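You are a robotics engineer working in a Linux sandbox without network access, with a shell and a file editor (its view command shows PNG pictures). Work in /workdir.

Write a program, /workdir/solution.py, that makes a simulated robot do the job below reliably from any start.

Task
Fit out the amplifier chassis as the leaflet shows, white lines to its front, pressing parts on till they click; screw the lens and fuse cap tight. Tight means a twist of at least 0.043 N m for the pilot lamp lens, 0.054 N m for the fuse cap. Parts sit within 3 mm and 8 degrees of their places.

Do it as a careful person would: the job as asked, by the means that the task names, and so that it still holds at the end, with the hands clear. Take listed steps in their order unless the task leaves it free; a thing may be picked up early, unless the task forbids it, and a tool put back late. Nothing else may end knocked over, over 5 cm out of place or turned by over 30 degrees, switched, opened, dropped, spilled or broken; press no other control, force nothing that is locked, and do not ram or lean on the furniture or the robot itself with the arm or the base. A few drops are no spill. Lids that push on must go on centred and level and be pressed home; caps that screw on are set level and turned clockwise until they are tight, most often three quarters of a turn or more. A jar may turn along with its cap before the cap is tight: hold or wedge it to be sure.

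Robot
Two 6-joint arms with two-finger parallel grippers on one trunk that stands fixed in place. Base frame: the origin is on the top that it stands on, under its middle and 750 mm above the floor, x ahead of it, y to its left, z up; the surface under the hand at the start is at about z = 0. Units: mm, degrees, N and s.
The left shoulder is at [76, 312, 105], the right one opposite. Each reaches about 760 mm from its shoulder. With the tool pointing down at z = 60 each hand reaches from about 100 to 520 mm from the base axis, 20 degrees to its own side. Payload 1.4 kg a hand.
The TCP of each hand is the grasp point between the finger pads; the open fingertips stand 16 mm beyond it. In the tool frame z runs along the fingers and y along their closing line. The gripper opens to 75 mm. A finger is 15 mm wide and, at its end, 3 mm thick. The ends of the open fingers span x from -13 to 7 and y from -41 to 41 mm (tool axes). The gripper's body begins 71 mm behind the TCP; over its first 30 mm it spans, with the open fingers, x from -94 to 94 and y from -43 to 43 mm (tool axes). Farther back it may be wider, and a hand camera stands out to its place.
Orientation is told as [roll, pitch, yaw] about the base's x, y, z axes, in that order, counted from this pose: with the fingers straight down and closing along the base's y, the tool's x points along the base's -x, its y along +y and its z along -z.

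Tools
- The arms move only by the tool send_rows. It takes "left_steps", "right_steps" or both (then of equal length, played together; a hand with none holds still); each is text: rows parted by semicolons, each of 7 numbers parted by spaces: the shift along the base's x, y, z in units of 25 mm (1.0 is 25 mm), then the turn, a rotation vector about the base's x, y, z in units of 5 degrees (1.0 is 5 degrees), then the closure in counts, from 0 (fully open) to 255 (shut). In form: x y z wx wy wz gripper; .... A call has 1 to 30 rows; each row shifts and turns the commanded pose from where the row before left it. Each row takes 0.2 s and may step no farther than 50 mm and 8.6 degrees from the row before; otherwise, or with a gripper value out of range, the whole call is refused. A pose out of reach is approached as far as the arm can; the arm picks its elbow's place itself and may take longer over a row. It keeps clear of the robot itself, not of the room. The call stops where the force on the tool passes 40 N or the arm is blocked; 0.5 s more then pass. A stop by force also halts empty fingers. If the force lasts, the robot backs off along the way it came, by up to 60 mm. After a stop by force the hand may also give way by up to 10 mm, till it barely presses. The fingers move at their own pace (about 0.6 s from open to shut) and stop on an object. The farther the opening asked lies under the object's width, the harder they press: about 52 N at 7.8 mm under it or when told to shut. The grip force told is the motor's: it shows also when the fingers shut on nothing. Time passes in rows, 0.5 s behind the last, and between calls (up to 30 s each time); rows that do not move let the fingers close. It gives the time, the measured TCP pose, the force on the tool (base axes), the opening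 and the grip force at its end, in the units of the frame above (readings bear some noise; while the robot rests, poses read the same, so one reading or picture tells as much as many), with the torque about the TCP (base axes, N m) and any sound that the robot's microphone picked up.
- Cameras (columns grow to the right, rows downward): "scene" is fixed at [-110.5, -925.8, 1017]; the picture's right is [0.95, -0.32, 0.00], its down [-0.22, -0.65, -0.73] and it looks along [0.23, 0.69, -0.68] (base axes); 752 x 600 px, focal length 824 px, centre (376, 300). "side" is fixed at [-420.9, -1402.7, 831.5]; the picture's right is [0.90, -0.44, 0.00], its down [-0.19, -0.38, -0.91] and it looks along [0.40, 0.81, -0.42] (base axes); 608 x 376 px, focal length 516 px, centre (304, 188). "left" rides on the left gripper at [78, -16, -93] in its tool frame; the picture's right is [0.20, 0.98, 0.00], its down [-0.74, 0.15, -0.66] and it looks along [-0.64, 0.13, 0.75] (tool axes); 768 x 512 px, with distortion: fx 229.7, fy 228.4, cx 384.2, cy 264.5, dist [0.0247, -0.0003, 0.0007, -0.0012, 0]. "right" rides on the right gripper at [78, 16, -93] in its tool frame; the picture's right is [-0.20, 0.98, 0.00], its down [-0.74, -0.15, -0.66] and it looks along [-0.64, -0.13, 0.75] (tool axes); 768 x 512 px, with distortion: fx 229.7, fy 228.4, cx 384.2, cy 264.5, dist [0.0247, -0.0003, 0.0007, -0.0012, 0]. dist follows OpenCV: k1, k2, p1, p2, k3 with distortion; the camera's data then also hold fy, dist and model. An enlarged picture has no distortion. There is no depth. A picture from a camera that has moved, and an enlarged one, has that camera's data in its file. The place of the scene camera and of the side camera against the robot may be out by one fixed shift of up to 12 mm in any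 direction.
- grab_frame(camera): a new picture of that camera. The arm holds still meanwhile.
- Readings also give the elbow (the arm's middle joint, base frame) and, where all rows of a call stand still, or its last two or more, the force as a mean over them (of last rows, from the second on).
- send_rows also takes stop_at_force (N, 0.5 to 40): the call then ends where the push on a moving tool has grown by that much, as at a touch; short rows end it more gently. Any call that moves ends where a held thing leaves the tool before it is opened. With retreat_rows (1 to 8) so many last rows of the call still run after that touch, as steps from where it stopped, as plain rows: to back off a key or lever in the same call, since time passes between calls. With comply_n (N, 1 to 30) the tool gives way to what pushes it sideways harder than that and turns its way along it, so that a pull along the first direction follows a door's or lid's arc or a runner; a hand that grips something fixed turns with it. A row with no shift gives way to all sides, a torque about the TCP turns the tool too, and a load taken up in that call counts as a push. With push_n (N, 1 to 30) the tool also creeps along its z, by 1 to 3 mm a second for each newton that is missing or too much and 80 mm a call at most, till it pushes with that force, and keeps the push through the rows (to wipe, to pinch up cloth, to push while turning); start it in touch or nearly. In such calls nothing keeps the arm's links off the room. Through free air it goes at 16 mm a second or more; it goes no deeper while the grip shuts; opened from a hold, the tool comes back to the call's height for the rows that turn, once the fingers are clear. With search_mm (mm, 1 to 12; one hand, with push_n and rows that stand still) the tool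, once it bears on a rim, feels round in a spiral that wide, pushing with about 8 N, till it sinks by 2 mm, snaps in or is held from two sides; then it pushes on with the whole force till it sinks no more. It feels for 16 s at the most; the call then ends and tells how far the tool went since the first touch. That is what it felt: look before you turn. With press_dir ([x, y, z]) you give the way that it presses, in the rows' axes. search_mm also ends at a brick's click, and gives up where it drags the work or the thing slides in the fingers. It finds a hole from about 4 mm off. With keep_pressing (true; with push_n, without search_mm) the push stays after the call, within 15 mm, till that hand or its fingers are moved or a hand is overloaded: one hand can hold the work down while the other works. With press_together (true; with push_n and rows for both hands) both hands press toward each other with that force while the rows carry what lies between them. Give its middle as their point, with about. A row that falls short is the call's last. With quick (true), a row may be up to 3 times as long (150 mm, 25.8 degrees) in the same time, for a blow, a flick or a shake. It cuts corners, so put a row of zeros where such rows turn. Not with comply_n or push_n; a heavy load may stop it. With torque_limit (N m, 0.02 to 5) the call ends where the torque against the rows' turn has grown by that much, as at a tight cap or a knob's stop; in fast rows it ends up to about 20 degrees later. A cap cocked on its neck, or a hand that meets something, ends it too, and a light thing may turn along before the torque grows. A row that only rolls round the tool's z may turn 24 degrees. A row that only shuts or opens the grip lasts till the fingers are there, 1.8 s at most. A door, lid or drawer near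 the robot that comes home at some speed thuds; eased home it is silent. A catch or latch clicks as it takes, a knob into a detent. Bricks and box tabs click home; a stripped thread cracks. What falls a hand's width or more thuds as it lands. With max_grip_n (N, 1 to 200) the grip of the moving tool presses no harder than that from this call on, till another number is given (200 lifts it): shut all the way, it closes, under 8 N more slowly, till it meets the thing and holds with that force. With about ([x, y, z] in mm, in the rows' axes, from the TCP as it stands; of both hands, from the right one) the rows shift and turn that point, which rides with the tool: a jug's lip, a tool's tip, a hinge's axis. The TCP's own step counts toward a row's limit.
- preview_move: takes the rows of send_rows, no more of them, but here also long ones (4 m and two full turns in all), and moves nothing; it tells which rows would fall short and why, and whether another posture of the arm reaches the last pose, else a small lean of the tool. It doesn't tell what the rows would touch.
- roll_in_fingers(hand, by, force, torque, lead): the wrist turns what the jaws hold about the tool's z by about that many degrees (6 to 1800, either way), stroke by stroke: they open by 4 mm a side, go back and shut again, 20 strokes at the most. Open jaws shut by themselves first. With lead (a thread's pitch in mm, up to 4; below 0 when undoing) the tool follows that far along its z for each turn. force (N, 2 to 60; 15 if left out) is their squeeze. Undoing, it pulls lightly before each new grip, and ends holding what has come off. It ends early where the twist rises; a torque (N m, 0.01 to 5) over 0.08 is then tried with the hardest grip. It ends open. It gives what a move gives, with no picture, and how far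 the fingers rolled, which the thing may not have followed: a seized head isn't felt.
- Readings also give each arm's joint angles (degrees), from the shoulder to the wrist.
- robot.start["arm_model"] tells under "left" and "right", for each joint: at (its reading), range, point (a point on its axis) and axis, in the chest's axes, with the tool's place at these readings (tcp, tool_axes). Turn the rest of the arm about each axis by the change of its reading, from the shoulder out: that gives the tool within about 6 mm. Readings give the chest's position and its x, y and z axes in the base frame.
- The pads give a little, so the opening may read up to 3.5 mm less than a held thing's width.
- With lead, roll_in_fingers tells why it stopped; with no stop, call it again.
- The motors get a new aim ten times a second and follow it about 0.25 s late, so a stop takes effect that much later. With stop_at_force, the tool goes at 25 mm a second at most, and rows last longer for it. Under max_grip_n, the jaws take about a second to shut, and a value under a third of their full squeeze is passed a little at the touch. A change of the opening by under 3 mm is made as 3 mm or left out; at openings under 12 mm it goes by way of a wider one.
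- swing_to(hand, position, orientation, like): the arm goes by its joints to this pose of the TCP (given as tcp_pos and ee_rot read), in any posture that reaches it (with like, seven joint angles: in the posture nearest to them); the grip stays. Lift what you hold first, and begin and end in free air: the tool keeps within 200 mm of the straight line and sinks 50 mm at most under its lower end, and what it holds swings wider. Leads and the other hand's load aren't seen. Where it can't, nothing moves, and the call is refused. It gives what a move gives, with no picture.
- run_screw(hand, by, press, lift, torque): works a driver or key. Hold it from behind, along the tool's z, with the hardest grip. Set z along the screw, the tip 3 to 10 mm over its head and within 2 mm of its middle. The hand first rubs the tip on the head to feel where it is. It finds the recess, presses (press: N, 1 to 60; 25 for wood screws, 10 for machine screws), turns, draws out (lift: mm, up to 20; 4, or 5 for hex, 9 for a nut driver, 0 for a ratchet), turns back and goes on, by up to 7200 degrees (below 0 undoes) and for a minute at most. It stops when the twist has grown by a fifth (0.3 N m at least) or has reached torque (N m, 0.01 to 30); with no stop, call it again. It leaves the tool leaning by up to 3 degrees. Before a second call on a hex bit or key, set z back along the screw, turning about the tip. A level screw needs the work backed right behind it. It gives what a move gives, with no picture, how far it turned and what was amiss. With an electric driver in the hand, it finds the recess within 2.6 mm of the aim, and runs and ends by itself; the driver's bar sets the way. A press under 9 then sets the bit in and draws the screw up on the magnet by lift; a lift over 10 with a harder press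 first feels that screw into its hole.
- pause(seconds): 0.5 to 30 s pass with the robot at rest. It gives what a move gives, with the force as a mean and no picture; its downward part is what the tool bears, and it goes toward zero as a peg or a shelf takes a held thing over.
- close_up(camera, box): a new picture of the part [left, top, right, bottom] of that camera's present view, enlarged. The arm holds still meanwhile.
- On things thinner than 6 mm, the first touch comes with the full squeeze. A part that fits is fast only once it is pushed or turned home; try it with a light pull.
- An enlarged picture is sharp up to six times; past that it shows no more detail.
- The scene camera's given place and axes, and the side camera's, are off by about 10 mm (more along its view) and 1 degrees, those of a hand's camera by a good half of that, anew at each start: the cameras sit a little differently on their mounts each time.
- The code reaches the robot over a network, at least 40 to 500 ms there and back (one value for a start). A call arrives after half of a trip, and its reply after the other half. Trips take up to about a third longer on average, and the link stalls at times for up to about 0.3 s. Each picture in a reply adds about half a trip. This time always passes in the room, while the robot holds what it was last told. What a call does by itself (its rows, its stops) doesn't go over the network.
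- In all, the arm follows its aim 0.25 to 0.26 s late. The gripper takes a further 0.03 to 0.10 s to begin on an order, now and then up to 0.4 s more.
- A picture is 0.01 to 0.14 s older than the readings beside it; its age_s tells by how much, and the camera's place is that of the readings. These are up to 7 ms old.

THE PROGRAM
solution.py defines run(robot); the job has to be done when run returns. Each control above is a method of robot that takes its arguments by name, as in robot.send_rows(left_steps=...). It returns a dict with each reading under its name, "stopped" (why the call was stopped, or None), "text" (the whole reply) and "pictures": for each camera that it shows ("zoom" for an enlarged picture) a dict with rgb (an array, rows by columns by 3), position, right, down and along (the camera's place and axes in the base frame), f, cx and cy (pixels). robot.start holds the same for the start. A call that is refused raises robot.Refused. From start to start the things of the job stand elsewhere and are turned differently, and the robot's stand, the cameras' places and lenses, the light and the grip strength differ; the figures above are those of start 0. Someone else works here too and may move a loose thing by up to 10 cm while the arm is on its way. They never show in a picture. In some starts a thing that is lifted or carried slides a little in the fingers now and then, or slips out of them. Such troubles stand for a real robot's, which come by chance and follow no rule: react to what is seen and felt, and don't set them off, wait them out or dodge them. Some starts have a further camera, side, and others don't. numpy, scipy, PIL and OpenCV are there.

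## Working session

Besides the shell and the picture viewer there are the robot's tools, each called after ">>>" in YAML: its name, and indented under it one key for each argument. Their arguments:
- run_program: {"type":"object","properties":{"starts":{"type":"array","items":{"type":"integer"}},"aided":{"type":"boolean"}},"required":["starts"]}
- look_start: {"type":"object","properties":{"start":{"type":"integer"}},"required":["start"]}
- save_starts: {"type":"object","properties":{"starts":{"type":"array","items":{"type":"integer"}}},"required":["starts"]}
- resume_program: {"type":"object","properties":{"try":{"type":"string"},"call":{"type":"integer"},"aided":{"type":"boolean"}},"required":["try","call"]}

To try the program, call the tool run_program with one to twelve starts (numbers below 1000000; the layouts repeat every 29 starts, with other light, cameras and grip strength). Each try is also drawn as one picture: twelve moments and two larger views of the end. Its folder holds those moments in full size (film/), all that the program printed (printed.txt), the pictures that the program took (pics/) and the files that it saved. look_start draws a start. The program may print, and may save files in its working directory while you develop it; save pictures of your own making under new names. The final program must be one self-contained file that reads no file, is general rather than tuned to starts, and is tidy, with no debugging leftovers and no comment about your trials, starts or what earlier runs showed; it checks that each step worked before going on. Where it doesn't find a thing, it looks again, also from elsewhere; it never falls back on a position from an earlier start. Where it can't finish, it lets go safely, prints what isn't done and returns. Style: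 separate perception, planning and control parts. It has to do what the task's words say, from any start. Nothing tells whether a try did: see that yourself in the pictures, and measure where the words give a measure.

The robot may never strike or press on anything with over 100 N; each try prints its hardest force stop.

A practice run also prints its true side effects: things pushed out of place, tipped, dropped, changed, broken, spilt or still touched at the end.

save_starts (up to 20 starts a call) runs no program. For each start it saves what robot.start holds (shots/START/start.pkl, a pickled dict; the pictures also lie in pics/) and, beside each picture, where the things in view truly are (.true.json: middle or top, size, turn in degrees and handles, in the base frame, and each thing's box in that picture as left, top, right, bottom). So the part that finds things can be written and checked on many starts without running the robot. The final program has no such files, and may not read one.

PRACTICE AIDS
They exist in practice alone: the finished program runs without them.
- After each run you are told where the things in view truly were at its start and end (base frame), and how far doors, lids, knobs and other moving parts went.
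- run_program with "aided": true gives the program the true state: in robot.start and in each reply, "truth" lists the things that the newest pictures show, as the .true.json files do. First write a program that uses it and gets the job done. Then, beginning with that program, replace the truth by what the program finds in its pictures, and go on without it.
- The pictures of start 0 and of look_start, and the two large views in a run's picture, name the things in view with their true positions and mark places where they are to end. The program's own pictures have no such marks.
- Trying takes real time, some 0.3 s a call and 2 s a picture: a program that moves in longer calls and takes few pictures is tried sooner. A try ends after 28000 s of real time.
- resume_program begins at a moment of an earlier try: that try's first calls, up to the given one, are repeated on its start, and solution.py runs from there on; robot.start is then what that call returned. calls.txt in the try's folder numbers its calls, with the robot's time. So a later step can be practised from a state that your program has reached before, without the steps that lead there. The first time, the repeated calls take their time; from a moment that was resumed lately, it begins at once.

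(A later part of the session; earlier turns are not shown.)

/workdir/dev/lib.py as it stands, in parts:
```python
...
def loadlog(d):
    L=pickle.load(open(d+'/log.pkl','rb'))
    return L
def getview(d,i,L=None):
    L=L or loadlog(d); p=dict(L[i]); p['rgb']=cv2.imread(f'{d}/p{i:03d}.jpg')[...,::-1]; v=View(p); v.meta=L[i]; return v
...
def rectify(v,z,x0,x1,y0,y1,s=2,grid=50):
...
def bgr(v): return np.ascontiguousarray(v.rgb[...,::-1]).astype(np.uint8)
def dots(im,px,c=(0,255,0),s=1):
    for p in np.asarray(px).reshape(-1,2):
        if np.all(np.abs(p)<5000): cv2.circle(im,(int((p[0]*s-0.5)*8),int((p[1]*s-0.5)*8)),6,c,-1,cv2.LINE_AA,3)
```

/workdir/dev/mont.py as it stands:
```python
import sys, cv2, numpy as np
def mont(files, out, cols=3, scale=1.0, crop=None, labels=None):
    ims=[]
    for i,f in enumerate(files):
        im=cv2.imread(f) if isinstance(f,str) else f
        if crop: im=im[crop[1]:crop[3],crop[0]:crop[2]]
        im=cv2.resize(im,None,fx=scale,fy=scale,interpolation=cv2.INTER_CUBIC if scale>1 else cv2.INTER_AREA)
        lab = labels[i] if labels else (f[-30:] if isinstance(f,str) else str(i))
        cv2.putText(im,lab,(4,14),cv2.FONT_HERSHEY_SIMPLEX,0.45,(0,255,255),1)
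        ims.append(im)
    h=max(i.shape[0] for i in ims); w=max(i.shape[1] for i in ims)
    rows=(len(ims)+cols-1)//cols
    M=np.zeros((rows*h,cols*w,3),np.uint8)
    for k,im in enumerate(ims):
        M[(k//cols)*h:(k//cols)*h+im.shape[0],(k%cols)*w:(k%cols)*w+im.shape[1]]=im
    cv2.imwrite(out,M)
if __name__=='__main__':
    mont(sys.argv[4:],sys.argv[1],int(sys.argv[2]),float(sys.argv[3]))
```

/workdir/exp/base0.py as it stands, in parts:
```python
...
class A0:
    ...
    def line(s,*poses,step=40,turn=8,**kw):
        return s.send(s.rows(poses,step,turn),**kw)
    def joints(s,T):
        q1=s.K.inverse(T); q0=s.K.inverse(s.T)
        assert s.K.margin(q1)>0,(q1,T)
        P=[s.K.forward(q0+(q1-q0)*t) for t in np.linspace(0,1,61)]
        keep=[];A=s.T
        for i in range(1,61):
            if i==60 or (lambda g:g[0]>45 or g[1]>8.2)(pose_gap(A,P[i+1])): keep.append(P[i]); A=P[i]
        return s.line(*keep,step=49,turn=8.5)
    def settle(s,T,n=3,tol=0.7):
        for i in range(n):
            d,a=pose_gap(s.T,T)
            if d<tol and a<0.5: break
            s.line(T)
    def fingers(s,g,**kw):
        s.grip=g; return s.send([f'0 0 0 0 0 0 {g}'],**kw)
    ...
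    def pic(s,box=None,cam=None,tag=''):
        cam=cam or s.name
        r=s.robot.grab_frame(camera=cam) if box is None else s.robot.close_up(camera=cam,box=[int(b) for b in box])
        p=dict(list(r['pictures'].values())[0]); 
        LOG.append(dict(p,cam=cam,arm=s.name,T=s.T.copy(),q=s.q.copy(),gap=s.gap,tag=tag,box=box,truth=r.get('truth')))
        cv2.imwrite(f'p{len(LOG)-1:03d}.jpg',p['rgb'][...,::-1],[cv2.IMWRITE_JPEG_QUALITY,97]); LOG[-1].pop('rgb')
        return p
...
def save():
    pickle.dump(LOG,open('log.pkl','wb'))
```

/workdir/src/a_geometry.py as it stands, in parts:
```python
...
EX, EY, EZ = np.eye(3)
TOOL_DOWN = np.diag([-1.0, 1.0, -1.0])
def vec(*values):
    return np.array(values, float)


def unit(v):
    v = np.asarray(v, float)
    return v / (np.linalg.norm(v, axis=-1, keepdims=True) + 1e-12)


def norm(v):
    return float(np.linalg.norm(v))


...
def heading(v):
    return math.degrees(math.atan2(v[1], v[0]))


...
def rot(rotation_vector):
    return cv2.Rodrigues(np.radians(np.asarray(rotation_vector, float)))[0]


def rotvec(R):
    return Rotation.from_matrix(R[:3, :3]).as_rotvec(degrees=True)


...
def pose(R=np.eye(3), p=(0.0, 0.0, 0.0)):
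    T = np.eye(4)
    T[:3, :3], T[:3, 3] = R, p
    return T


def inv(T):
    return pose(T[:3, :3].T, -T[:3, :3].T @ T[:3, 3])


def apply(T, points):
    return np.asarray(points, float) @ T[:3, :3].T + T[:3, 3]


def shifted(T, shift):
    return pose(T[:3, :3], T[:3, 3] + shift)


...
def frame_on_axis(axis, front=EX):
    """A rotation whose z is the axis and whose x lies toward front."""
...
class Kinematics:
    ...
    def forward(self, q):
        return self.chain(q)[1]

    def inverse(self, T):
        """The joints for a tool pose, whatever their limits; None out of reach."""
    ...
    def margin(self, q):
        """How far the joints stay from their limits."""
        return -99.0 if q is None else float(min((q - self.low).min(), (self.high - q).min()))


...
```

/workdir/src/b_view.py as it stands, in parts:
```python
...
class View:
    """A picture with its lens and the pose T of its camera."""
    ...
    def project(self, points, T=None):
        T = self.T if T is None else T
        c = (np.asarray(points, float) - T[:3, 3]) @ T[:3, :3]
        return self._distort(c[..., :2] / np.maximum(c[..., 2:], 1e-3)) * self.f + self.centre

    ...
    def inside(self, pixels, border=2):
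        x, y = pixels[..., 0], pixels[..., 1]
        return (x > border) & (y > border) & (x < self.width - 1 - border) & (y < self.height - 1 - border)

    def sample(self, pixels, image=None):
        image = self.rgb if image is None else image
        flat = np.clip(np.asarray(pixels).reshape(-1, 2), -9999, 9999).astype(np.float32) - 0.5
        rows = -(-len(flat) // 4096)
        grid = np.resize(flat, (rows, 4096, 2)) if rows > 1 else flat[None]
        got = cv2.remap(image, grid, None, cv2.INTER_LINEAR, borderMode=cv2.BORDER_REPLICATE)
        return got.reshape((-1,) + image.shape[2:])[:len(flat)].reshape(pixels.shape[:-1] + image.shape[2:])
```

View /workdir/v/m1.png

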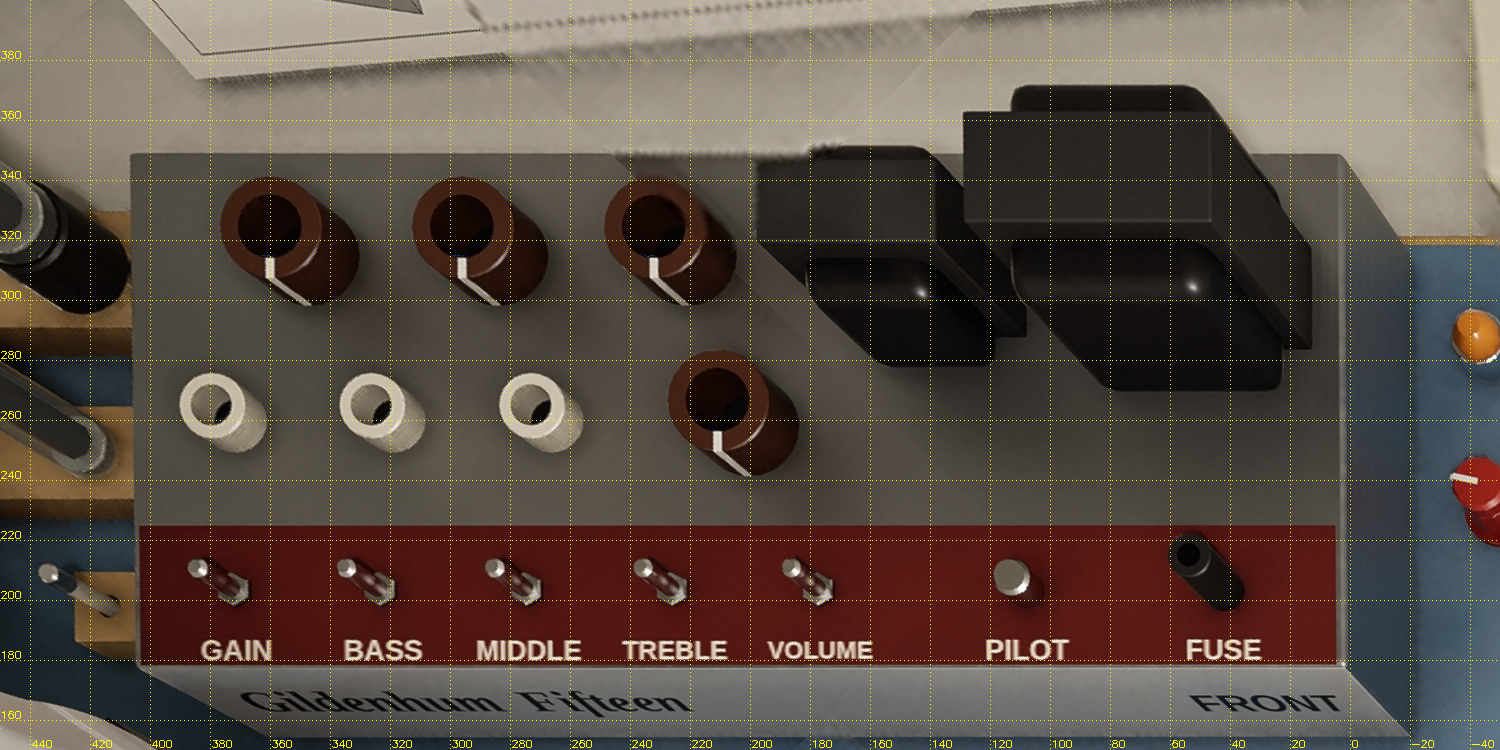

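```bash
cd /workdir; cat > dev/ba.py <<'E'
exec(open('/workdir/dev/lib.py').read())
from scipy.sparse import lil_matrix
PAR=dict(top=59., hx=85., hy=200., sx0=-83., sx1=-38., sy=198.,
 oz=73., oR=16.5, orr=10.5, o1x=51.,o1y=142.,o2x=51.,o2y=78.,o3x=51.,o3y=14.,o4x=-6.,o4y=-4.,
 nz=67., nR=10.7, nr=6.5, n1x=-4.,n1y=166.,n2x=-4.,n2y=113.,n3x=-4.,n3y=61.,
 rz=24., rr=10.5, r1x=57.,r1y=237.,rd=58., qz=19., qr=6.5, q1x=-4., q1y=238., qd=50.,
 rx0=40.,rx1=74.,ry0=210.,ry1=440.,qx0=-18.,qx1=10.,qy0=215.,qy1=362.,
 mz=9., mx0=-146., mx1=76., my0=-565., my1=425.)
LUM=vec(1,1,1)/3**.5; RED=unit(vec(0.6,-1,-1)); WOOD=unit(vec(1,0.3,-0.8))
def circ(c,r,n):
    a=np.linspace(0,2*np.pi,n,endpoint=False); u=np.stack([np.cos(a),np.sin(a),0*a],1); return vec(*c)+r*u,u
def seg(a,b,n,out):
    return np.linspace(vec(*a),vec(*b),n+2)[1:-1],np.tile(vec(*out),(n,1))
def model(p):
    E=[]
    def add(name,g,c): E.append((name,g[0],g[1],np.tile(c,(len(g[0]),1))))
    for i in (1,2,3,4):
        c=(p[f'o{i}x'],p[f'o{i}y'],p['oz']); add(f'oi',circ(c,p['orr'],24),unit(vec(1,0.6,0.5))); add('oo',circ(c,p['oR'],24),unit(vec(0,1,1)))
    for i in (1,2,3):
        c=(p[f'n{i}x'],p[f'n{i}y'],p['nz']); add('ni',circ(c,p['nr'],20),LUM); add('no',circ(c,p['nR'],20),-LUM)
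    for i in range(4): add('rh',circ((p['r1x'],p['r1y']+i*p['rd'],p['rz']),p['rr'],20),LUM)
    for i in range(3): add('qh',circ((p['q1x'],p['q1y']+i*p['qd'],p['qz']),p['qr'],16),LUM)
    z=p['top']
    add('s1',seg((p['sx1'],-198,z),(p['sx1'],198,z),60,(1,0,0)),-RED)
    add('s0',seg((p['sx0'],-198,z),(p['sx0'],198,z),60,(-1,0,0)),-RED)
    for s in (1,-1):
        add('sy',seg((-83,s*p['sy'],z),(-38,s*p['sy'],z),12,(0,s,0)),-RED)
        add('hy',seg((-83,s*p['hy'],z),(83,s*p['hy'],z),24,(0,s,0)),-LUM)
    add('hx',seg((p['hx'],-20,z),(p['hx'],198,z),30,(1,0,0)),LUM)
    for k in 'rq':
        z=p[k+'z']
        for e,s in (('0',-1),('1',1)):
            add(k+'x',seg((p[k+'x'+e],p[k+'y0'],z),(p[k+'x'+e],p[k+'y1'],z),24,(s,0,0)),-unit(vec(1,0.7,0.3)))
            add(k+'y',seg((p[k+'x0'],p[k+'y'+e],z),(p[k+'x1'],p[k+'y'+e],z),8,(0,s,0)),-unit(vec(1,0.7,0.3)))
    z=p['mz']
    for e,s in (('0',-1),('1',1)):
        add('mx',seg((p['mx'+e],p['my0'],z),(p['mx'+e],p['my1'],z),100,(s,0,0)),WOOD)
        add('my',seg((p['mx0'],p['my'+e],z),(p['mx1'],p['my'+e],z),30,(0,s,0)),WOOD)
    return np.concatenate([[e[0]]*len(e[1]) for e in E]),*[np.concatenate([e[k] for e in E]) for k in (1,2,3)]
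def normals2d(v,P,N,T=None):
    t=np.cross(N,EZ); a=v.project(P,T); b=unit(v.project(P+0.1*t,T)-a); n=np.stack([b[:,1],-b[:,0]],1)
    n*=np.sign(np.sum(n*(v.project(P+0.1*N,T)-a),1))[:,None]; return a,n
def logim(v,s=0.7): return cv2.GaussianBlur(np.log(v.rgb+12),(0,0),s)
def search(v,a,n,C,reach,im):
    s=np.arange(-reach-1,reach+1.01,0.5); prof=np.einsum('nkc,nc->nk',v.sample(a[:,None]+s[None,:,None]*n[:,None],im),C)
    g=prof[:,2:]-prof[:,:-2]; s=s[1:-1]; k=np.argmax((g*np.exp(-0.5*(s/reach)**2))[:,1:-1],1)+1; i=np.arange(len(a))
    y0,y1,y2=g[i,k-1],g[i,k],g[i,k+1]; d=np.clip(0.5*(y0-y2)/np.minimum(y0-2*y1+y2,-1e-6),-1,1)
    return s[k]+0.5*d,y1*(y1>=y0)*(y1>=y2)
def nudge(T,x): return pose(T[:3,:3]@rot(x[3:]),T[:3,3]+x[:3])
def visible(v,P):
    a=v.project(P); c=(P-v.eye)@v.T[:3,:3]; ok=v.inside(a,4)&(c[:,2]>30)
    if v.meta['cam'] in('left','right'): ok&=(c[:,1]/c[:,2]<-0.2)
    d=v.eye-P; ok&=d[:,2]/np.linalg.norm(d,axis=1)>0.45
    # hidden by chassis
    for z in (20,30,40,50,58):
        Q=P+d*((z-P[:,2])/d[:,2])[:,None]; ok&=~((P[:,2]<z)&(abs(Q[:,0])<87)&(abs(Q[:,1])<202))
    ok&=~((P[:,2]<50)&(abs(P[:,0])<87)&(abs(P[:,1])<202))
    return ok
def coarse(v,M,span=8):
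    nm,P,N,C=M; ok=visible(v,P)&np.isin(nm,['oi','oo','ni','no','s1','s0','sy','rh','qh','mx','my']); P,N,C=P[ok],N[ok],C[ok]
    if len(P)<40: return 0
    im=logim(v,2.0); gx=cv2.Sobel(im,-1,1,0)/8; gy=cv2.Sobel(im,-1,0,1)/8
    a,n=normals2d(v,P,N); rng=np.random.default_rng(0); best=(-1,None); T0=v.T
    def sc(xs):
        px=np.stack([v.project(P,nudge(T0,x)) for x in xs]); g=v.sample(px,gx)*n[None,:,:1]+v.sample(px,gy)*n[None,:,1:]
        return (np.tanh(np.sum(g*C,-1)/0.08)*v.inside(px)).mean(1)
    sig=vec(8,8,6,3.5,3.5,3.5); xs=rng.normal(size=(3000,6))*sig
    for it in range(7):
        s=sc(xs); top=xs[np.argsort(-s)[:25]]; sig=sig*0.6; xs=np.concatenate([top,top[rng.integers(0,25,600)]+rng.normal(size=(600,6))*sig])
    v.T=nudge(T0,top[0]); return s.max()
def refine(v,M,reaches=(6,4,3,2)):
    nm,P,N,C=M; im=logim(v)
    for r in reaches:
        ok=np.where(visible(v,P))[0]; a,n=normals2d(v,P[ok],N[ok]); s,w=search(v,a,n,C[ok],r*max(1,v.f[0]/350),im); g=w>0.06
        if g.sum()<30: return None
        ok,n,m=ok[g],n[g],(a+s[:,None]*n)[g]; T0=v.T
        f=lambda x:np.r_[np.sum((v.project(P[ok],nudge(T0,x))-m)*n,1),x/vec(20,20,20,8,8,8)]
        o=least_squares(f,np.zeros(6),loss='cauchy',f_scale=r/5); v.T=nudge(T0,o.x)
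    return ok,m,n,o.fun[:-6]
if __name__=='__main__':
    views=[]; M=model(PAR)
    for d,fy in (('runs/006_start0',347),('runs/006_start6',447),('runs/006_start7',297),('runs/006_start18',397)):
        L=loadlog(d); B=pose(np.eye(3),(274,fy-233,0))
        for i in list(range(0,33,3))+list(range(38,62,3)):
            v=getview(d,i,L); v.read=inv(B)@v.T; v.T=v.read; s=coarse(v,M); r=refine(v,M)
            if r is None: continue
            print(d[-7:],i,f'{s:.2f}',len(r[0]),np.mean(abs(r[3])<0.7).round(2),(v.T-v.read)[:3,3],rotvec(v.T[:3,:3]@v.read[:3,:3].T))
            views.append((d,i,v.T,v.read,s))
    pickle.dump(views,open('dev/ba0.pkl','wb'))
    ims=[]
    for d,i,T,_,s in [views[k] for k in (1,3,5,7,13,16)]:
        v=getview(d,i); v.T=T; im=bgr(v); dots(im,v.project(M[1][visible(v,M[1])])); ims.append(im[:300])
    mont(ims,'v/m1.png',2)
E
time python3 dev/ba.py | awk 'NR<=38'
```

```text
_start0 0 0.79 50 0.94 [-6.18 14.51 -9.45] [-9.28  0.39  0.36]
_start0 3 0.77 71 0.82 [ 12.44 -16.31  12.9 ] [ 3.64  3.74 -1.51]
_start0 6 0.68 65 0.94 [19.86 -9.7  -5.55] [-0.85  5.64 -0.71]
_start0 9 0.59 119 0.85 [13.38 -5.03 -9.65] [-0.17  5.89  0.18]
_start0 12 0.50 152 0.67 [ 1.96 -3.43 -6.73] [ 5.3  -2.24  1.54]
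_start0 15 0.63 202 0.62 [ 9.03 12.06  2.94] [ 3.83 -0.58  0.14]
_start0 18 0.66 219 0.73 [ 8.91 -2.95 -1.09] [ 8.39 -2.56  1.31]
_start0 21 0.72 133 0.79 [18.67 20.87  1.81] [ 1.27 -0.3   0.01]
_start0 24 0.71 158 0.82 [ 8.97 12.32 10.31] [ 3.77 -3.89  0.07]
_start0 27 0.76 153 0.78 [  8.19  13.44 -11.13] [ 4.37 -1.1  -0.29]
_start0 30 0.64 194 0.58 [ 8.74 13.75  0.34] [ 3.21 -1.15  0.01]
_start0 44 0.45 58 0.84 [ 15.1   17.84 -12.15] [ 0.11 -4.86  1.48]
_start0 47 0.42 86 0.99 [13.45  3.15 25.63] [ 2.47 -1.37  1.48]
_start0 53 0.65 56 0.95 [31.74  9.52 29.39] [1.69 3.29 1.66]
_start0 56 0.68 46 0.85 [43.66 -7.75 24.74] [1.83 4.4  1.11]
_start0 59 0.57 112 0.89 [31.18  5.   25.06] [1.98 3.71 1.68]
_start6 0 0.62 69 0.87 [16.05 -6.7   5.54] [ 2.16  3.38 -6.41]
_start6 3 0.54 111 0.77 [-10.47   6.91   6.15] [-1.93 -2.42 -6.  ]
_start6 6 0.42 109 0.65 [-11.35 -25.53   3.18] [-0.67 -0.36 -5.91]
_start6 9 0.53 171 0.74 [-17.49  -0.46   0.98] [-0.05 -4.84 -5.91]
_start6 12 0.67 210 0.61 [-1.41  6.8  -0.79] [ 3.58 -1.14 -4.48]
_start6 15 0.70 276 0.67 [ 7.07  9.79 -7.83] [ 4.69 -1.2  -4.48]
_start6 18 0.71 281 0.73 [20.72 27.06 -0.72] [ 1.21  0.5  -5.56]
_start6 21 0.69 162 0.83 [19.93  7.89  4.4 ] [ 1.72 -1.86 -5.69]
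_start6 24 0.68 70 0.9 [18.16 -7.68  5.33] [ 5.27 -2.31 -6.85]
_start6 27 0.63 83 0.95 [-36.08  17.81  -7.25] [ 1.48 -9.5  -5.76]
_start6 30 0.68 234 0.69 [ 3.68 10.91 -9.93] [ 4.42 -2.52 -4.71]
_start6 44 0.38 51 0.92 [-13.59  22.66   7.73] [-2.61 -1.29 -4.67]
_start6 47 0.46 78 0.94 [-2.11 12.74  6.32] [-1.25  0.09 -3.5 ]
_start6 59 0.62 81 0.95 [32.67 21.08 -5.25] [-1.57  4.88 -3.32]
_start7 3 0.47 72 0.86 [ 27.7  -16.12  21.09] [ 5.68  3.84 -3.68]
_start7 6 0.61 41 0.8 [14.44 17.88 -5.2 ] [-3.12  2.77  1.21]
_start7 9 0.55 118 0.63 [  2.51 -16.97  12.05] [ 3.23 -0.46 -2.97]
_start7 12 0.47 136 0.46 [ 4.42  4.27 13.94] [-1.42  1.13  1.26]
_start7 15 0.57 289 0.56 [-7.6  16.9   1.34] [-0.   -4.85 -1.65]
_start7 18 0.66 319 0.59 [-15.89  13.7   -1.29] [ 0.53 -6.63 -0.74]
_start7 21 0.63 160 0.73 [ 3.77 16.01  8.86] [-0.31 -3.44 -0.8 ]
_start7 24 0.72 231 0.83 [ 4.59 17.23  9.29] [-1.41 -3.32 -1.2 ]
real	0m29.402s
user	0m29.658s
sys	0m1.066s
```

View /workdir/v/m1.png

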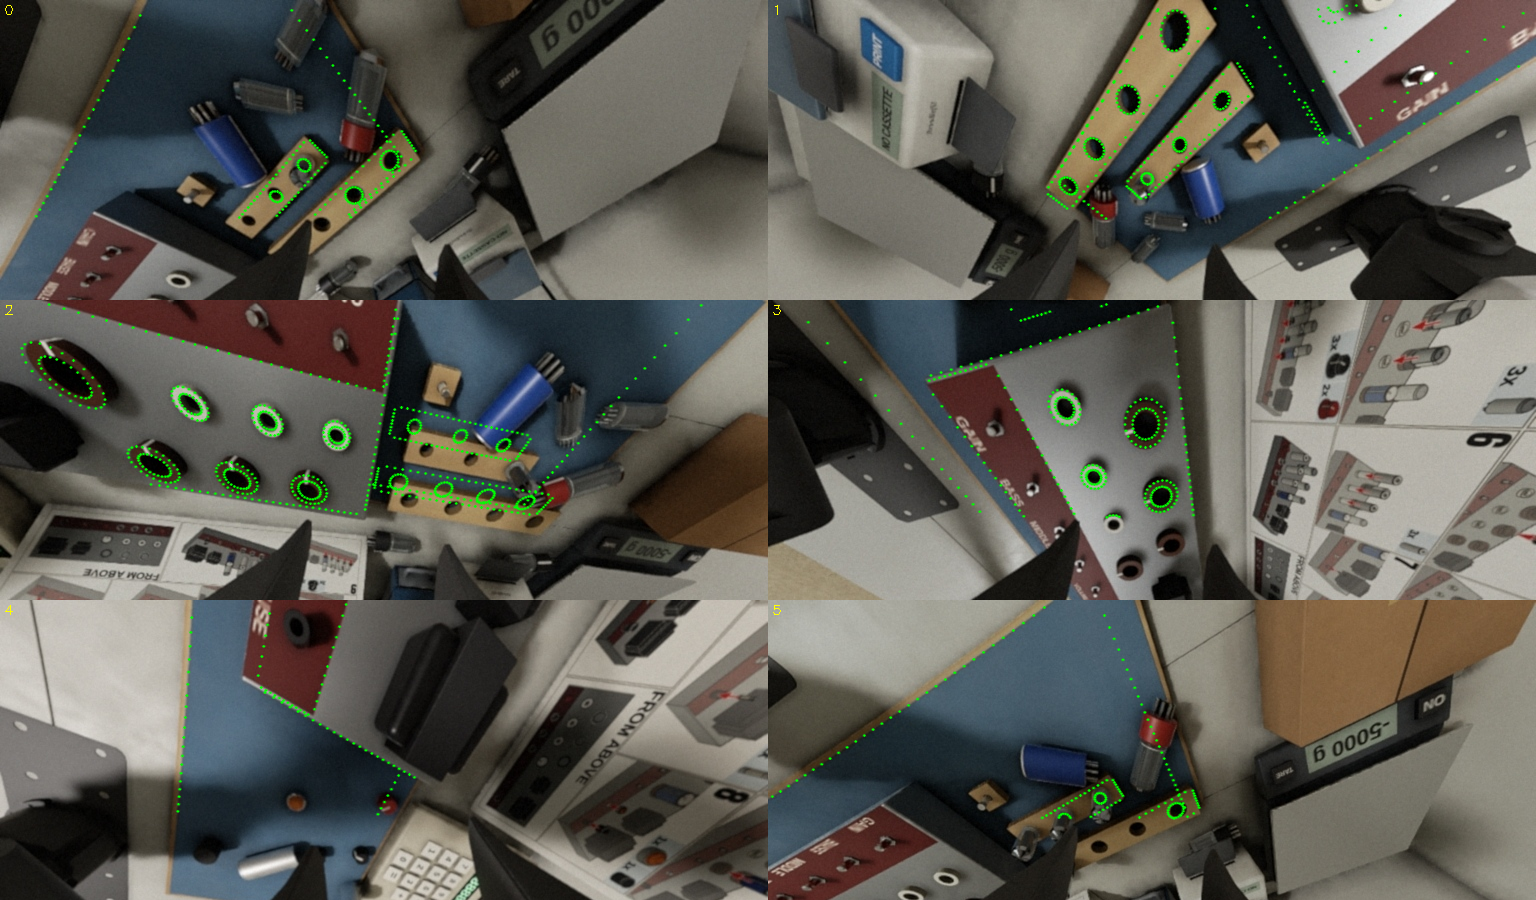

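```bash
cd /workdir; cat > dev/t4.py <<'E'
exec(open('/workdir/dev/ba.py').read().split("if __name__")[0])
M=model(PAR); k=np.isin(M[0],['oi','oo','ni','no','s1','s0','sy','hx','hy']); M=tuple(m[k] for m in M)
ims=[]
for d,i,T,rd,s in pickle.load(open('dev/ba0.pkl','rb')):
    if i in (15,27) and d[-1] in '067':
        v=getview(d,i); v.T=T; refine(v,M)
        ims.append(rectify(v,20,-160,110,150,480,2,20))
mont(ims,'v/m1.png',2)
E
python3 dev/t4.py
```

```text
(no output)
```

View /workdir/v/m1.png

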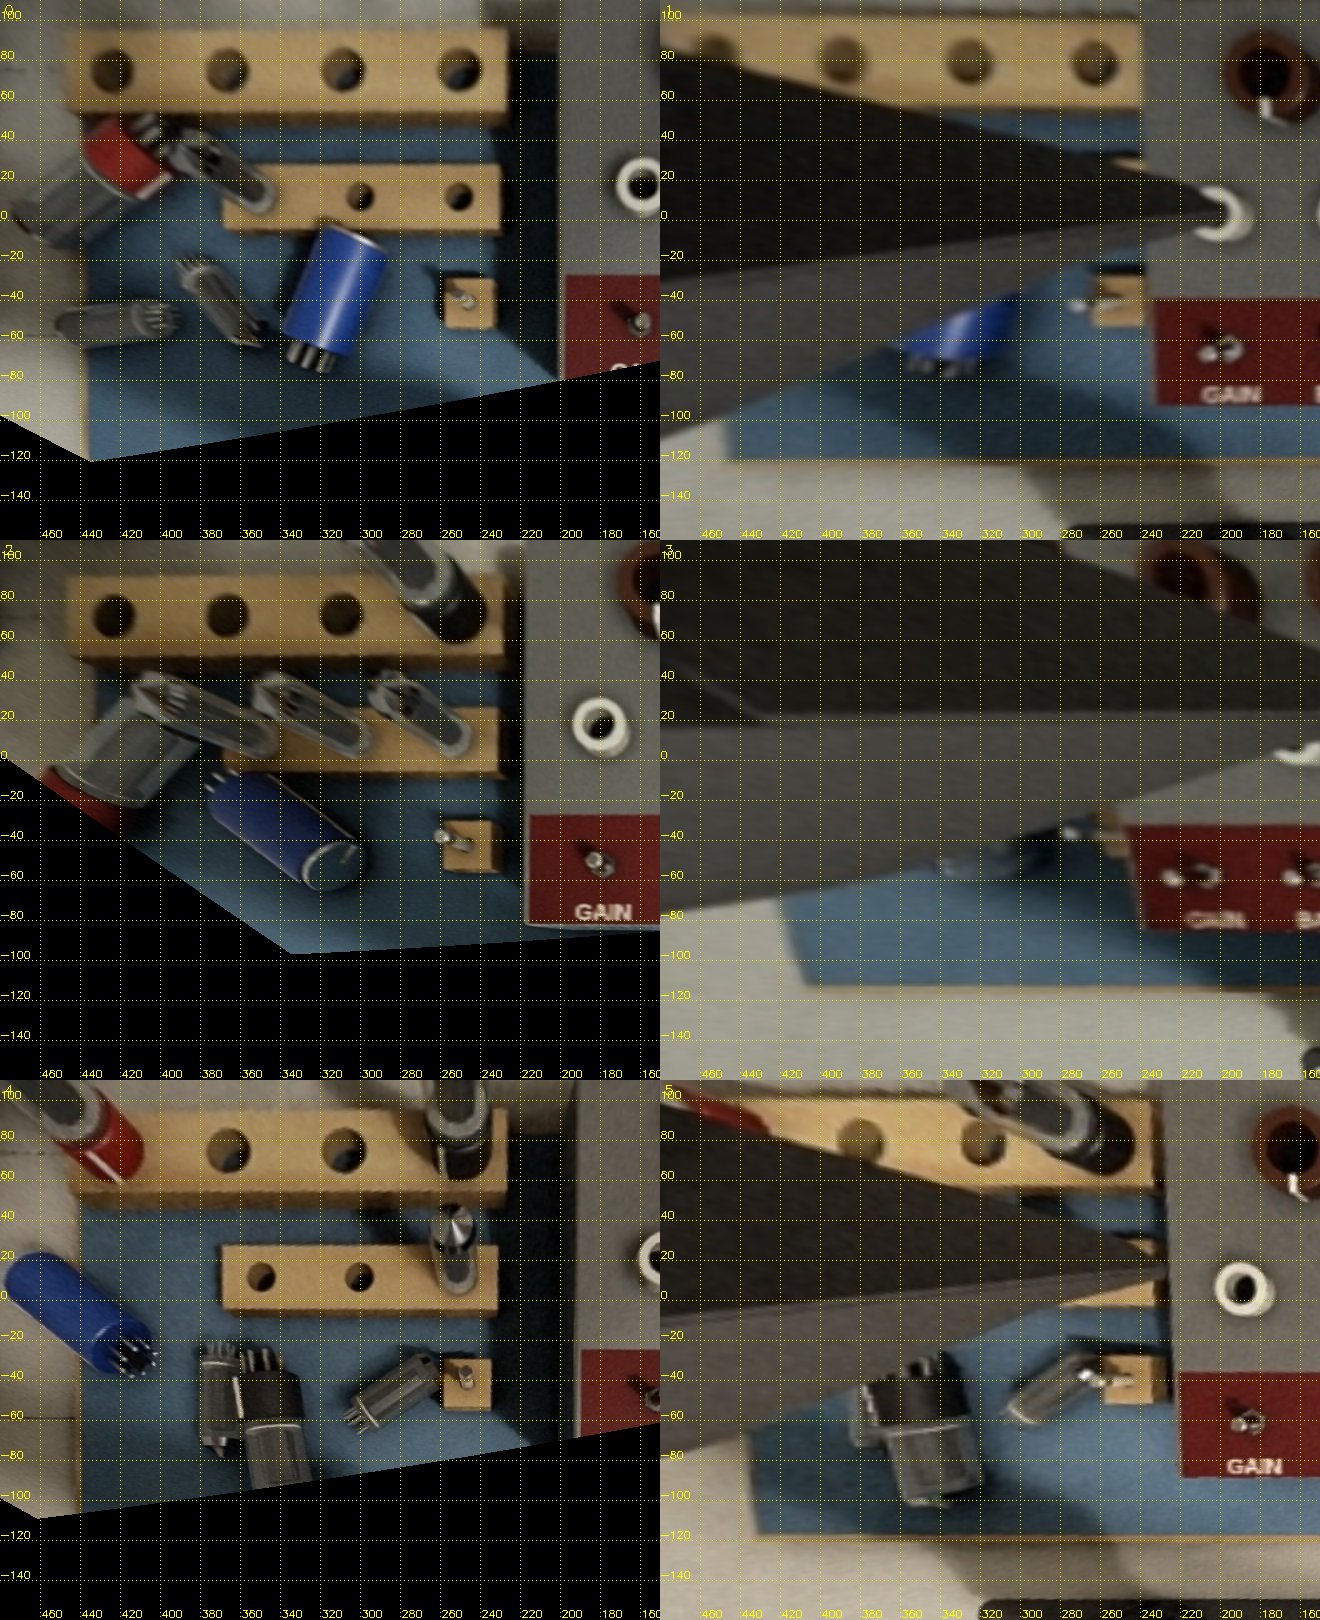

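```bash
cd /workdir; python3 - <<'E'
s=open('dev/ba.py').read()
s=s.replace("rz=24., rr=10.5, r1x=57.,r1y=237.,rd=58., qz=19., qr=6.5, q1x=-4., q1y=238., qd=50.","rz=23., rr=10.5, r1x=73.,r1y=250.,rd=58., qz=18., qr=7, q1x=12., q1y=251., qd=50.")
s=s.replace("rx0=40.,rx1=74.,ry0=210.,ry1=440.,qx0=-18.,qx1=10.,qy0=215.,qy1=362.","rx0=52.,rx1=94.,ry0=227.,ry1=447.,qx0=-4.,qx1=28.,qy0=231.,qy1=371.")
s=s.replace("mx0=-146., mx1=76., my0=-565., my1=425.","mx0=-127., mx1=92., my0=-455., my1=450.").replace("(274,fy-233,0)","(259,fy-247,0)")
open('dev/ba.py','w').write(s)
E
python3 dev/ba.py > /tmp/o.txt
cat > dev/ba2.py <<'E'
exec(open('/workdir/dev/ba.py').read().split("if __name__")[0])
V=[]
for d,i,T,rd,s in pickle.load(open('dev/ba0.pkl','rb')):
    L=loadlog(d); vs=[getview(d,j,L) for j in (i+1,i+2)]
    for v in vs: v.T=T; v.im=logim(v)
    V.append([d,i,T,rd,vs])
keys=[k for k in PAR if k not in('rd','qd','mz')]; p=dict(PAR)
for it,reach in enumerate((10,7,5,3,3,2)):
    M=model(p); obs=[]
    for k,(d,i,T,rd,vs) in enumerate(V):
        o=[]
        for v in vs:
            v.T=T; ok=np.where(visible(v,M[1]))[0]
            if len(ok)<3: continue
            a,n=normals2d(v,M[1][ok],M[2][ok]); s,w=search(v,a,n,M[3][ok],reach,v.im); g=w>0.05
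            o.append((v,ok[g],(a+s[:,None]*n)[g],n[g]))
        if sum(len(x[1]) for x in o)>90: obs.append((k,o))
    def res(Ts,P): return [np.concatenate([np.sum((v.project(P[ok],T)-m)*n,1) for v,ok,m,n in o]) for (k,o),T in zip(obs,Ts)]
    for gn in range(6):
        Ts=[V[k][2] for k,o in obs]; P=model(p)[1]; r0=res(Ts,P); r=np.concatenate(r0); J=np.zeros((len(r),len(keys)+6*len(obs)))
        for j,key in enumerate(keys): J[:,j]=(np.concatenate(res(Ts,model({**p,key:p[key]+0.01})[1]))-r)/0.01
        st=np.cumsum([0]+[len(x) for x in r0])
        for a in range(6):
            r1=res([nudge(T,np.eye(6)[a]*0.01) for T in Ts],P)
            for j in range(len(obs)): J[st[j]:st[j+1],len(keys)+6*j+a]=(r1[j]-r0[j])/0.01
        w=1/(1+(r/(reach/5))**2); H=J.T@(J*w[:,None]); g=J.T@(w*r); H+=np.eye(len(H))*0.02
        def con(c,val):
            global H,g
            e=np.zeros(len(H))
            for k,x in c.items(): e[keys.index(k)]=x
            H+=1e4*np.outer(e,e); g+=1e4*e*(sum(p[k]*x for k,x in c.items())-val)
        con({'sx0':1,'hx':1},2.0)
        x=-np.linalg.solve(H,g)
        for j,key in enumerate(keys): p[key]+=x[j]
        for j,(k,o) in enumerate(obs): V[k][2]=nudge(V[k][2],x[len(keys)+6*j:][:6])
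    print(reach,len(obs),len(r),np.mean(abs(r)<0.7),np.median(abs(r)))
print({k:round(float(v),2) for k,v in p.items()})
nm=np.concatenate([M[0][x[1]] for k,o in obs for x in o])
print({n:(int((nm==n).sum()),round(float(np.mean(abs(r[nm==n])<0.7)),2)) for n in sorted(set(nm))})
pickle.dump((p,[(V[k][0],V[k][1],V[k][2],V[k][3]) for k,o in obs]),open('dev/ba1.pkl','wb'))
E
time python3 dev/ba2.py
```

```text
10 55 18854 0.7219157738410947 0.34777416963608165
7 55 19051 0.7907721379455147 0.2916628167403505
5 55 18514 0.8260775629253538 0.2649918146568573
3 53 16905 0.8769594794439515 0.21772715444618504
3 52 16776 0.8847162613257034 0.20404507141082692
2 51 15128 0.9216684294024325 0.16663340059809228
{'top': 59.54, 'hx': 85.44, 'hy': 200.01, 'sx0': -83.44, 'sx1': -37.59, 'sy': 196.87, 'oz': 73.33, 'oR': 16.27, 'orr': 10.17, 'o1x': 51.16, 'o1y': 140.02, 'o2x': 51.15, 'o2y': 77.96, 'o3x': 51.14, 'o3y': 15.87, 'o4x': -5.02, 'o4y': -4.01, 'nz': 67.52, 'nR': 10.62, 'nr': 6.52, 'n1x': -2.95, 'n1y': 164.99, 'n2x': -2.94, 'n2y': 112.97, 'n3x': -2.95, 'n3y': 60.88, 'rz': 24.94, 'rr': 11.0, 'r1x': 72.29, 'r1y': 251.16, 'rd': 58.0, 'qz': 21.6, 'qr': 7.26, 'q1x': 11.23, 'q1y': 252.09, 'qd': 50.0, 'rx0': 52.07, 'rx1': 92.22, 'ry0': 227.85, 'ry1': 449.33, 'qx0': -4.86, 'qx1': 27.42, 'qy0': 231.86, 'qy1': 372.21, 'mz': 9.0, 'mx0': -125.08, 'mx1': 92.05, 'my0': -455.89, 'my1': 455.97}
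{np.str_('hx'): (401, 0.96), np.str_('hy'): (595, 0.8), np.str_('mx'): (911, 0.99), np.str_('my'): (337, 0.97), np.str_('ni'): (1167, 0.91), np.str_('no'): (1156, 0.92), np.str_('oi'): (2298, 0.98), np.str_('oo'): (1601, 0.76), np.str_('qh'): (889, 0.85), np.str_('qx'): (1128, 0.97), np.str_('qy'): (379, 0.97), np.str_('rh'): (1090, 0.9), np.str_('rx'): (781, 0.95), np.str_('ry'): (272, 0.94), np.str_('s0'): (663, 0.97), np.str_('s1'): (1095, 1.0), np.str_('sy'): (365, 0.95)}
real	0m11.561s
user	0m15.441s
sys	0m1.336s
```

```bash
cd /workdir
cat >> exp/base0.py <<'E'
import builtins
_out=open('log.txt','w')
def print(*a,**k): builtins.print(*a,file=_out,flush=True,**k)
E
cat > exp/e2.py <<'E'
def run(robot):
    L=A0(robot,'left'); R=A0(robot,'right')
    fy=[t for t in robot.start['truth'] if t['name']=='mains fuse'][0]['centre'][1]; cy=round((fy-247)/50)*50
    L.line(shifted(L.T,EZ*(160-L.T[2,3])))
    rng=np.random.default_rng(1)
    def shot(tag):
        L.show(tag); L.pic(tag=tag)
    n=0
    while n<36:
        p=vec(rng.uniform(220,300),cy+rng.uniform(-30,330),rng.uniform(125,200))
        yaw=rng.uniform(-110,110)
        d=unit(vec(p[0]-60,p[1]-300,0))
        T=pose(rot(np.cross(d,EZ)*rng.uniform(-5,30)+d*rng.uniform(-25,25))@rot(EZ*(heading(d)+yaw))@TOOL_DOWN,p)
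        if L.K.margin(L.K.inverse(T))<5: continue
        c=apply(T,vec(78,-16,-93)); a=T[:3,:3]@vec(-0.25,0.05,0.97); g=c+a*((60-c[2])/a[2])
        if not(220<g[0]<310 and cy+30<g[1]<cy+300) or c[2]<170 or (p[1]<cy and p[2]<160): continue
        if L.T[2,3]<150: L.joints(shifted(L.T,EZ*15) if L.K.margin(L.K.inverse(shifted(L.T,EZ*15)))>0 else L.T)
        L.joints(T); shot('r'); n+=1
        if n%9==0:
            q=L.K.inverse(T)
            for s in (1,-1,1,-1):
                L.joints(L.K.forward(q+s*vec(3,-2,-2,3,3,3))); L.joints(T); shot(f'b{s}')
    L.joints(pose(rot(EY*-12)@TOOL_DOWN,(250,330,190)))
    # show the right gripper to the scene camera
    S=robot.start['pictures']['scene']
    def show(T,tag):
        if R.K.margin(R.K.inverse(T))<1: print('no',tag,R.K.inverse(T)); return
        R.joints(T); R.settle(T); R.show(tag)
        v=View(S)
        for c,h in ((vec(-10,0,-30),62),(vec(-10,0,-90),130)):
            u=v.project(apply(R.T,c)); w=h*S['f']/norm(R.T[:3,3]-S['position'])
            R.pic([u[0]-w*1.25,u[1]-w,u[0]+w*1.25,u[1]+w],cam='scene',tag=tag)
    R.line(shifted(R.T,vec(-80,0,30)))
    for p in (vec(290,-170,200),):
        los=unit(p-S['position'])
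        for name,ax in (('y',1),('x',0)):
            best=None
            for sg in (1,-1):
                for a in range(0,360,10):
                    F=frame_on_axis(los*sg)@rot(EZ*a); Rm=F[:,[1,2,0]] if ax==1 else F[:,[2,0,1]]
                    T=pose(Rm,p); m=R.K.margin(R.K.inverse(T))
                    if Rm[2,2]<-0.3 and (best is None or m>best[0]): best=(m,T)
            show(best[1],name); R.fingers(255); show(best[1],name+'shut'); R.fingers(0)
    save()
E
cat src/a_geometry.py src/b_view.py exp/base0.py exp/e2.py > solution.py
```

```text
(no output)
```

>>> run_program:
  starts: [6,0,10,22]
  aided: true

```text
start 6: the program ran to its end; ended at 178 s after 142 calls; force stops 0; side effects: none; picture: runs/007_start6/film.png
truly, at the start (base frame, mm): mains fuse middle [217.0, 447.0, 25.0], turned -90.0 degrees; power tube middle [413.0, 653.0, 15.0], turned 18.0 degrees; power tube middle [331.0, 451.0, 51.0], turned -120.0 degrees; rectifier tube middle [252.0, 623.0, 25.0], turned -41.0 degrees; filter capacitor middle [225.0, 537.0, 25.0], turned -17.0 degrees; preamp tube middle [270.0, 552.0, 42.0], turned -90.0 degrees; preamp tube middle [270.0, 502.0, 42.0], turned -90.0 degrees; preamp tube middle [270.0, 452.0, 42.0], turned -90.0 degrees; tube shield middle [290.0, -192.0, 21.0], turned 89.0 degrees; tube shield middle [339.0, -187.0, 41.0], turned -90.0 degrees; tube shield middle [284.0, -241.0, 21.0], turned -12.0 degrees; fuse cap middle [136.0, 14.0, 22.0], turned -135.0 degrees; pilot lamp lens middle [312.0, -25.0, 17.0], turned -46.0 degrees; amplifier knob middle [256.0, -29.0, 18.0], turned 167.0 degrees; amplifier knob middle [279.0, -75.0, 18.0], turned -71.0 degrees; amplifier knob middle [286.0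, -144.0, 18.0], turned -42.0 degrees
truly, at the end (base frame, mm): mains fuse middle [217.0, 447.0, 25.0], turned -90.0 degrees; power tube middle [413.0, 653.0, 15.0], turned 18.0 degrees; power tube middle [331.0, 451.0, 51.0], turned -120.0 degrees; rectifier tube middle [252.0, 623.0, 25.0], turned -41.0 degrees; filter capacitor middle [225.0, 537.0, 25.0], turned -17.0 degrees; preamp tube middle [270.0, 552.0, 42.0], turned -90.0 degrees; preamp tube middle [270.0, 502.0, 42.0], turned -90.0 degrees; preamp tube middle [270.0, 452.0, 42.0], turned -90.0 degrees; tube shield middle [290.0, -192.0, 21.0], turned 89.0 degrees; tube shield middle [339.0, -187.0, 41.0], turned -90.0 degrees; tube shield middle [284.0, -241.0, 21.0], turned -12.0 degrees; fuse cap middle [136.0, 14.0, 22.0], turned -135.0 degrees; pilot lamp lens middle [312.0, -25.0, 17.0], turned -46.0 degrees; amplifier knob middle [256.0, -29.0, 18.0], turned 167.0 degrees; amplifier knob middle [279.0, -75.0, 18.0], turned -71.0 degrees; amplifier knob middle [286.0, -144.0, 18.0], turned -42.0 degrees

start 0: the program ran to its end; ended at 168 s after 141 calls; force stops 0; side effects: none; picture: runs/007_start0/film.png
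truly, at the start (base frame, mm): mains fuse middle [217.0, 347.0, 25.0], turned -90.0 degrees; power tube middle [416.0, 348.0, 16.0], turned -5.0 degrees; power tube middle [417.0, 586.0, 16.0], turned -165.0 degrees; rectifier tube middle [275.0, 530.0, 25.0], turned 125.0 degrees; filter capacitor middle [216.0, 414.0, 25.0], turned 41.0 degrees; preamp tube middle [270.0, 452.0, 42.0], turned -90.0 degrees; preamp tube middle [206.0, 528.0, 19.0], turned -173.0 degrees; preamp tube middle [216.0, 473.0, 19.0], turned -31.0 degrees; tube shield middle [227.0, -267.0, 21.0], turned -52.0 degrees; tube shield middle [339.0, -287.0, 41.0], turned -90.0 degrees; tube shield middle [339.0, -339.0, 41.0], turned -90.0 degrees; fuse cap middle [166.0, -270.0, 22.0], turned 172.0 degrees; pilot lamp lens middle [232.0, -184.0, 17.0], turned 0.0 degrees; amplifier knob middle [327.0, -145.0, 18.0], turned -45.0 degrees; amplifier knob middle [329.0, -224.0, 18.0], turned -97.0 degrees; amplifier knob middle [276.0, -243.0, 18.0], turned -80.0 degrees
truly, at the end (base frame, mm): mains fuse middle [217.0, 347.0, 25.0], turned -90.0 degrees; power tube middle [416.0, 348.0, 16.0], turned -5.0 degrees; power tube middle [417.0, 586.0, 16.0], turned -165.0 degrees; rectifier tube middle [275.0, 530.0, 25.0], turned 125.0 degrees; filter capacitor middle [216.0, 414.0, 25.0], turned 41.0 degrees; preamp tube middle [270.0, 452.0, 42.0], turned -90.0 degrees; preamp tube middle [206.0, 528.0, 19.0], turned -173.0 degrees; preamp tube middle [216.0, 473.0, 19.0], turned -31.0 degrees; tube shield middle [227.0, -267.0, 21.0], turned -52.0 degrees; tube shield middle [339.0, -287.0, 41.0], turned -90.0 degrees; tube shield middle [339.0, -339.0, 41.0], turned -90.0 degrees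; fuse cap middle [166.0, -270.0, 22.0], turned 172.0 degrees; pilot lamp lens middle [232.0, -184.0, 17.0], turned 0.0 degrees; amplifier knob middle [327.0, -145.0, 18.0], turned -45.0 degrees; amplifier knob middle [329.0, -224.0, 18.0], turned -97.0 degrees; amplifier knob middle [276.0, -243.0, 18.0], turned -80.0 degrees

start 10: the program ran to its end; ended at 181 s after 161 calls; force stops 0; side effects: none; picture: runs/007_start10/film.png
truly, at the start (base frame, mm): mains fuse middle [217.0, 347.0, 25.0], turned -90.0 degrees; power tube middle [284.0, 613.0, 16.0], turned -121.0 degrees; power tube middle [380.0, 480.0, 16.0], turned 13.0 degrees; rectifier tube middle [202.0, 455.0, 24.0], turned 63.0 degrees; filter capacitor middle [229.0, 399.0, 25.0], turned -32.0 degrees; preamp tube middle [287.0, 507.0, 19.0], turned 178.0 degrees; preamp tube middle [236.0, 512.0, 19.0], turned -70.0 degrees; preamp tube middle [270.0, 352.0, 42.0], turned -90.0 degrees; tube shield middle [232.0, -259.0, 21.0], turned -171.0 degrees; tube shield middle [339.0, -287.0, 41.0], turned -90.0 degrees; tube shield middle [339.0, -339.0, 41.0], turned -90.0 degrees; pilot lamp lens middle [339.0, -184.0, 17.0], turned -90.0 degrees; amplifier knob middle [307.0, -139.0, 18.0], turned 155.0 degrees; amplifier knob middle [275.0, -219.0, 18.0], turned 175.0 degrees; amplifier knob middle [320.0, -241.0, 18.0], turned 159.0 degrees; amplifier knob middle [275.0, -326.0, 18.0], turned -168.0 degrees
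truly, at the end (base frame, mm): mains fuse middle [217.0, 347.0, 25.0], turned -90.0 degrees; power tube middle [284.0, 613.0, 16.0], turned -121.0 degrees; power tube middle [380.0, 480.0, 16.0], turned 13.0 degrees; rectifier tube middle [202.0, 455.0, 24.0], turned 63.0 degrees; filter capacitor middle [229.0, 399.0, 25.0], turned -32.0 degrees; preamp tube middle [287.0, 507.0, 19.0], turned 178.0 degrees; preamp tube middle [236.0, 512.0, 19.0], turned -70.0 degrees; preamp tube middle [270.0, 352.0, 42.0], turned -90.0 degrees; tube shield middle [232.0, -259.0, 21.0], turned -171.0 degrees; tube shield middle [339.0, -287.0, 41.0], turned -90.0 degrees; tube shield middle [339.0, -339.0, 41.0], turned -90.0 degrees; fuse cap middle [135.0, -11.0, 22.0], turned -58.0 degrees; pilot lamp lens middle [339.0, -184.0, 17.0], turned -90.0 degrees; amplifier knob middle [307.0, -139.0, 18.0], turned 155.0 degrees; amplifier knob middle [275.0, -219.0, 18.0], turned 175.0 degrees; amplifier knob middle [320.0, -241.0, 18.0], turned 159.0 degrees

start 22: the program ran to its end; ended at 157 s after 142 calls; force stops 0; side effects: none; picture: runs/007_start22/film.png
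truly, at the start (base frame, mm): mains fuse middle [216.0, 446.0, 25.0], turned -98.0 degrees; power tube middle [379.0, 601.0, 15.0], turned 8.0 degrees; power tube middle [331.0, 451.0, 51.0], turned -120.0 degrees; rectifier tube middle [212.0, 524.0, 25.0], turned 58.0 degrees; filter capacitor middle [331.0, 509.0, 46.0], turned -110.0 degrees; preamp tube middle [253.0, 637.0, 19.0], turned -57.0 degrees; preamp tube middle [231.0, 588.0, 19.0], turned 92.0 degrees; preamp tube middle [231.0, 473.0, 23.0], turned 81.0 degrees; tube shield middle [226.0, -203.0, 21.0], turned 149.0 degrees; tube shield middle [339.0, -187.0, 41.0], turned -90.0 degrees; tube shield middle [193.0, -251.0, 21.0], turned -162.0 degrees; fuse cap middle [157.0, -50.0, 22.0], turned -7.0 degrees; pilot lamp lens middle [234.0, -82.0, 17.0], turned 122.0 degrees; amplifier knob middle [330.0, -79.0, 18.0], turned 131.0 degrees; amplifier knob middle [277.0, -118.0, 18.0], turned 64.0 degrees; amplifier knob middle [223.0, -139.0, 18.0], turned 48.0 degrees
truly, at the end (base frame, mm): mains fuse middle [216.0, 446.0, 25.0], turned -98.0 degrees; power tube middle [379.0, 601.0, 15.0], turned 8.0 degrees; power tube middle [331.0, 451.0, 51.0], turned -120.0 degrees; rectifier tube middle [212.0, 524.0, 25.0], turned 58.0 degrees; filter capacitor middle [331.0, 509.0, 46.0], turned -110.0 degrees; preamp tube middle [253.0, 637.0, 19.0], turned -57.0 degrees; preamp tube middle [231.0, 588.0, 19.0], turned 92.0 degrees; preamp tube middle [231.0, 473.0, 23.0], turned 81.0 degrees; tube shield middle [226.0, -203.0, 21.0], turned 149.0 degrees; tube shield middle [339.0, -187.0, 41.0], turned -90.0 degrees; tube shield middle [193.0, -251.0, 21.0], turned -162.0 degrees; fuse cap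 middle [157.0, -50.0, 22.0], turned -7.0 degrees; pilot lamp lens middle [234.0, -82.0, 17.0], turned 122.0 degrees; amplifier knob middle [330.0, -79.0, 18.0], turned 131.0 degrees; amplifier knob middle [277.0, -118.0, 18.0], turned 64.0 degrees; amplifier knob middle [223.0, -139.0, 18.0], turned 48.0 degrees
```

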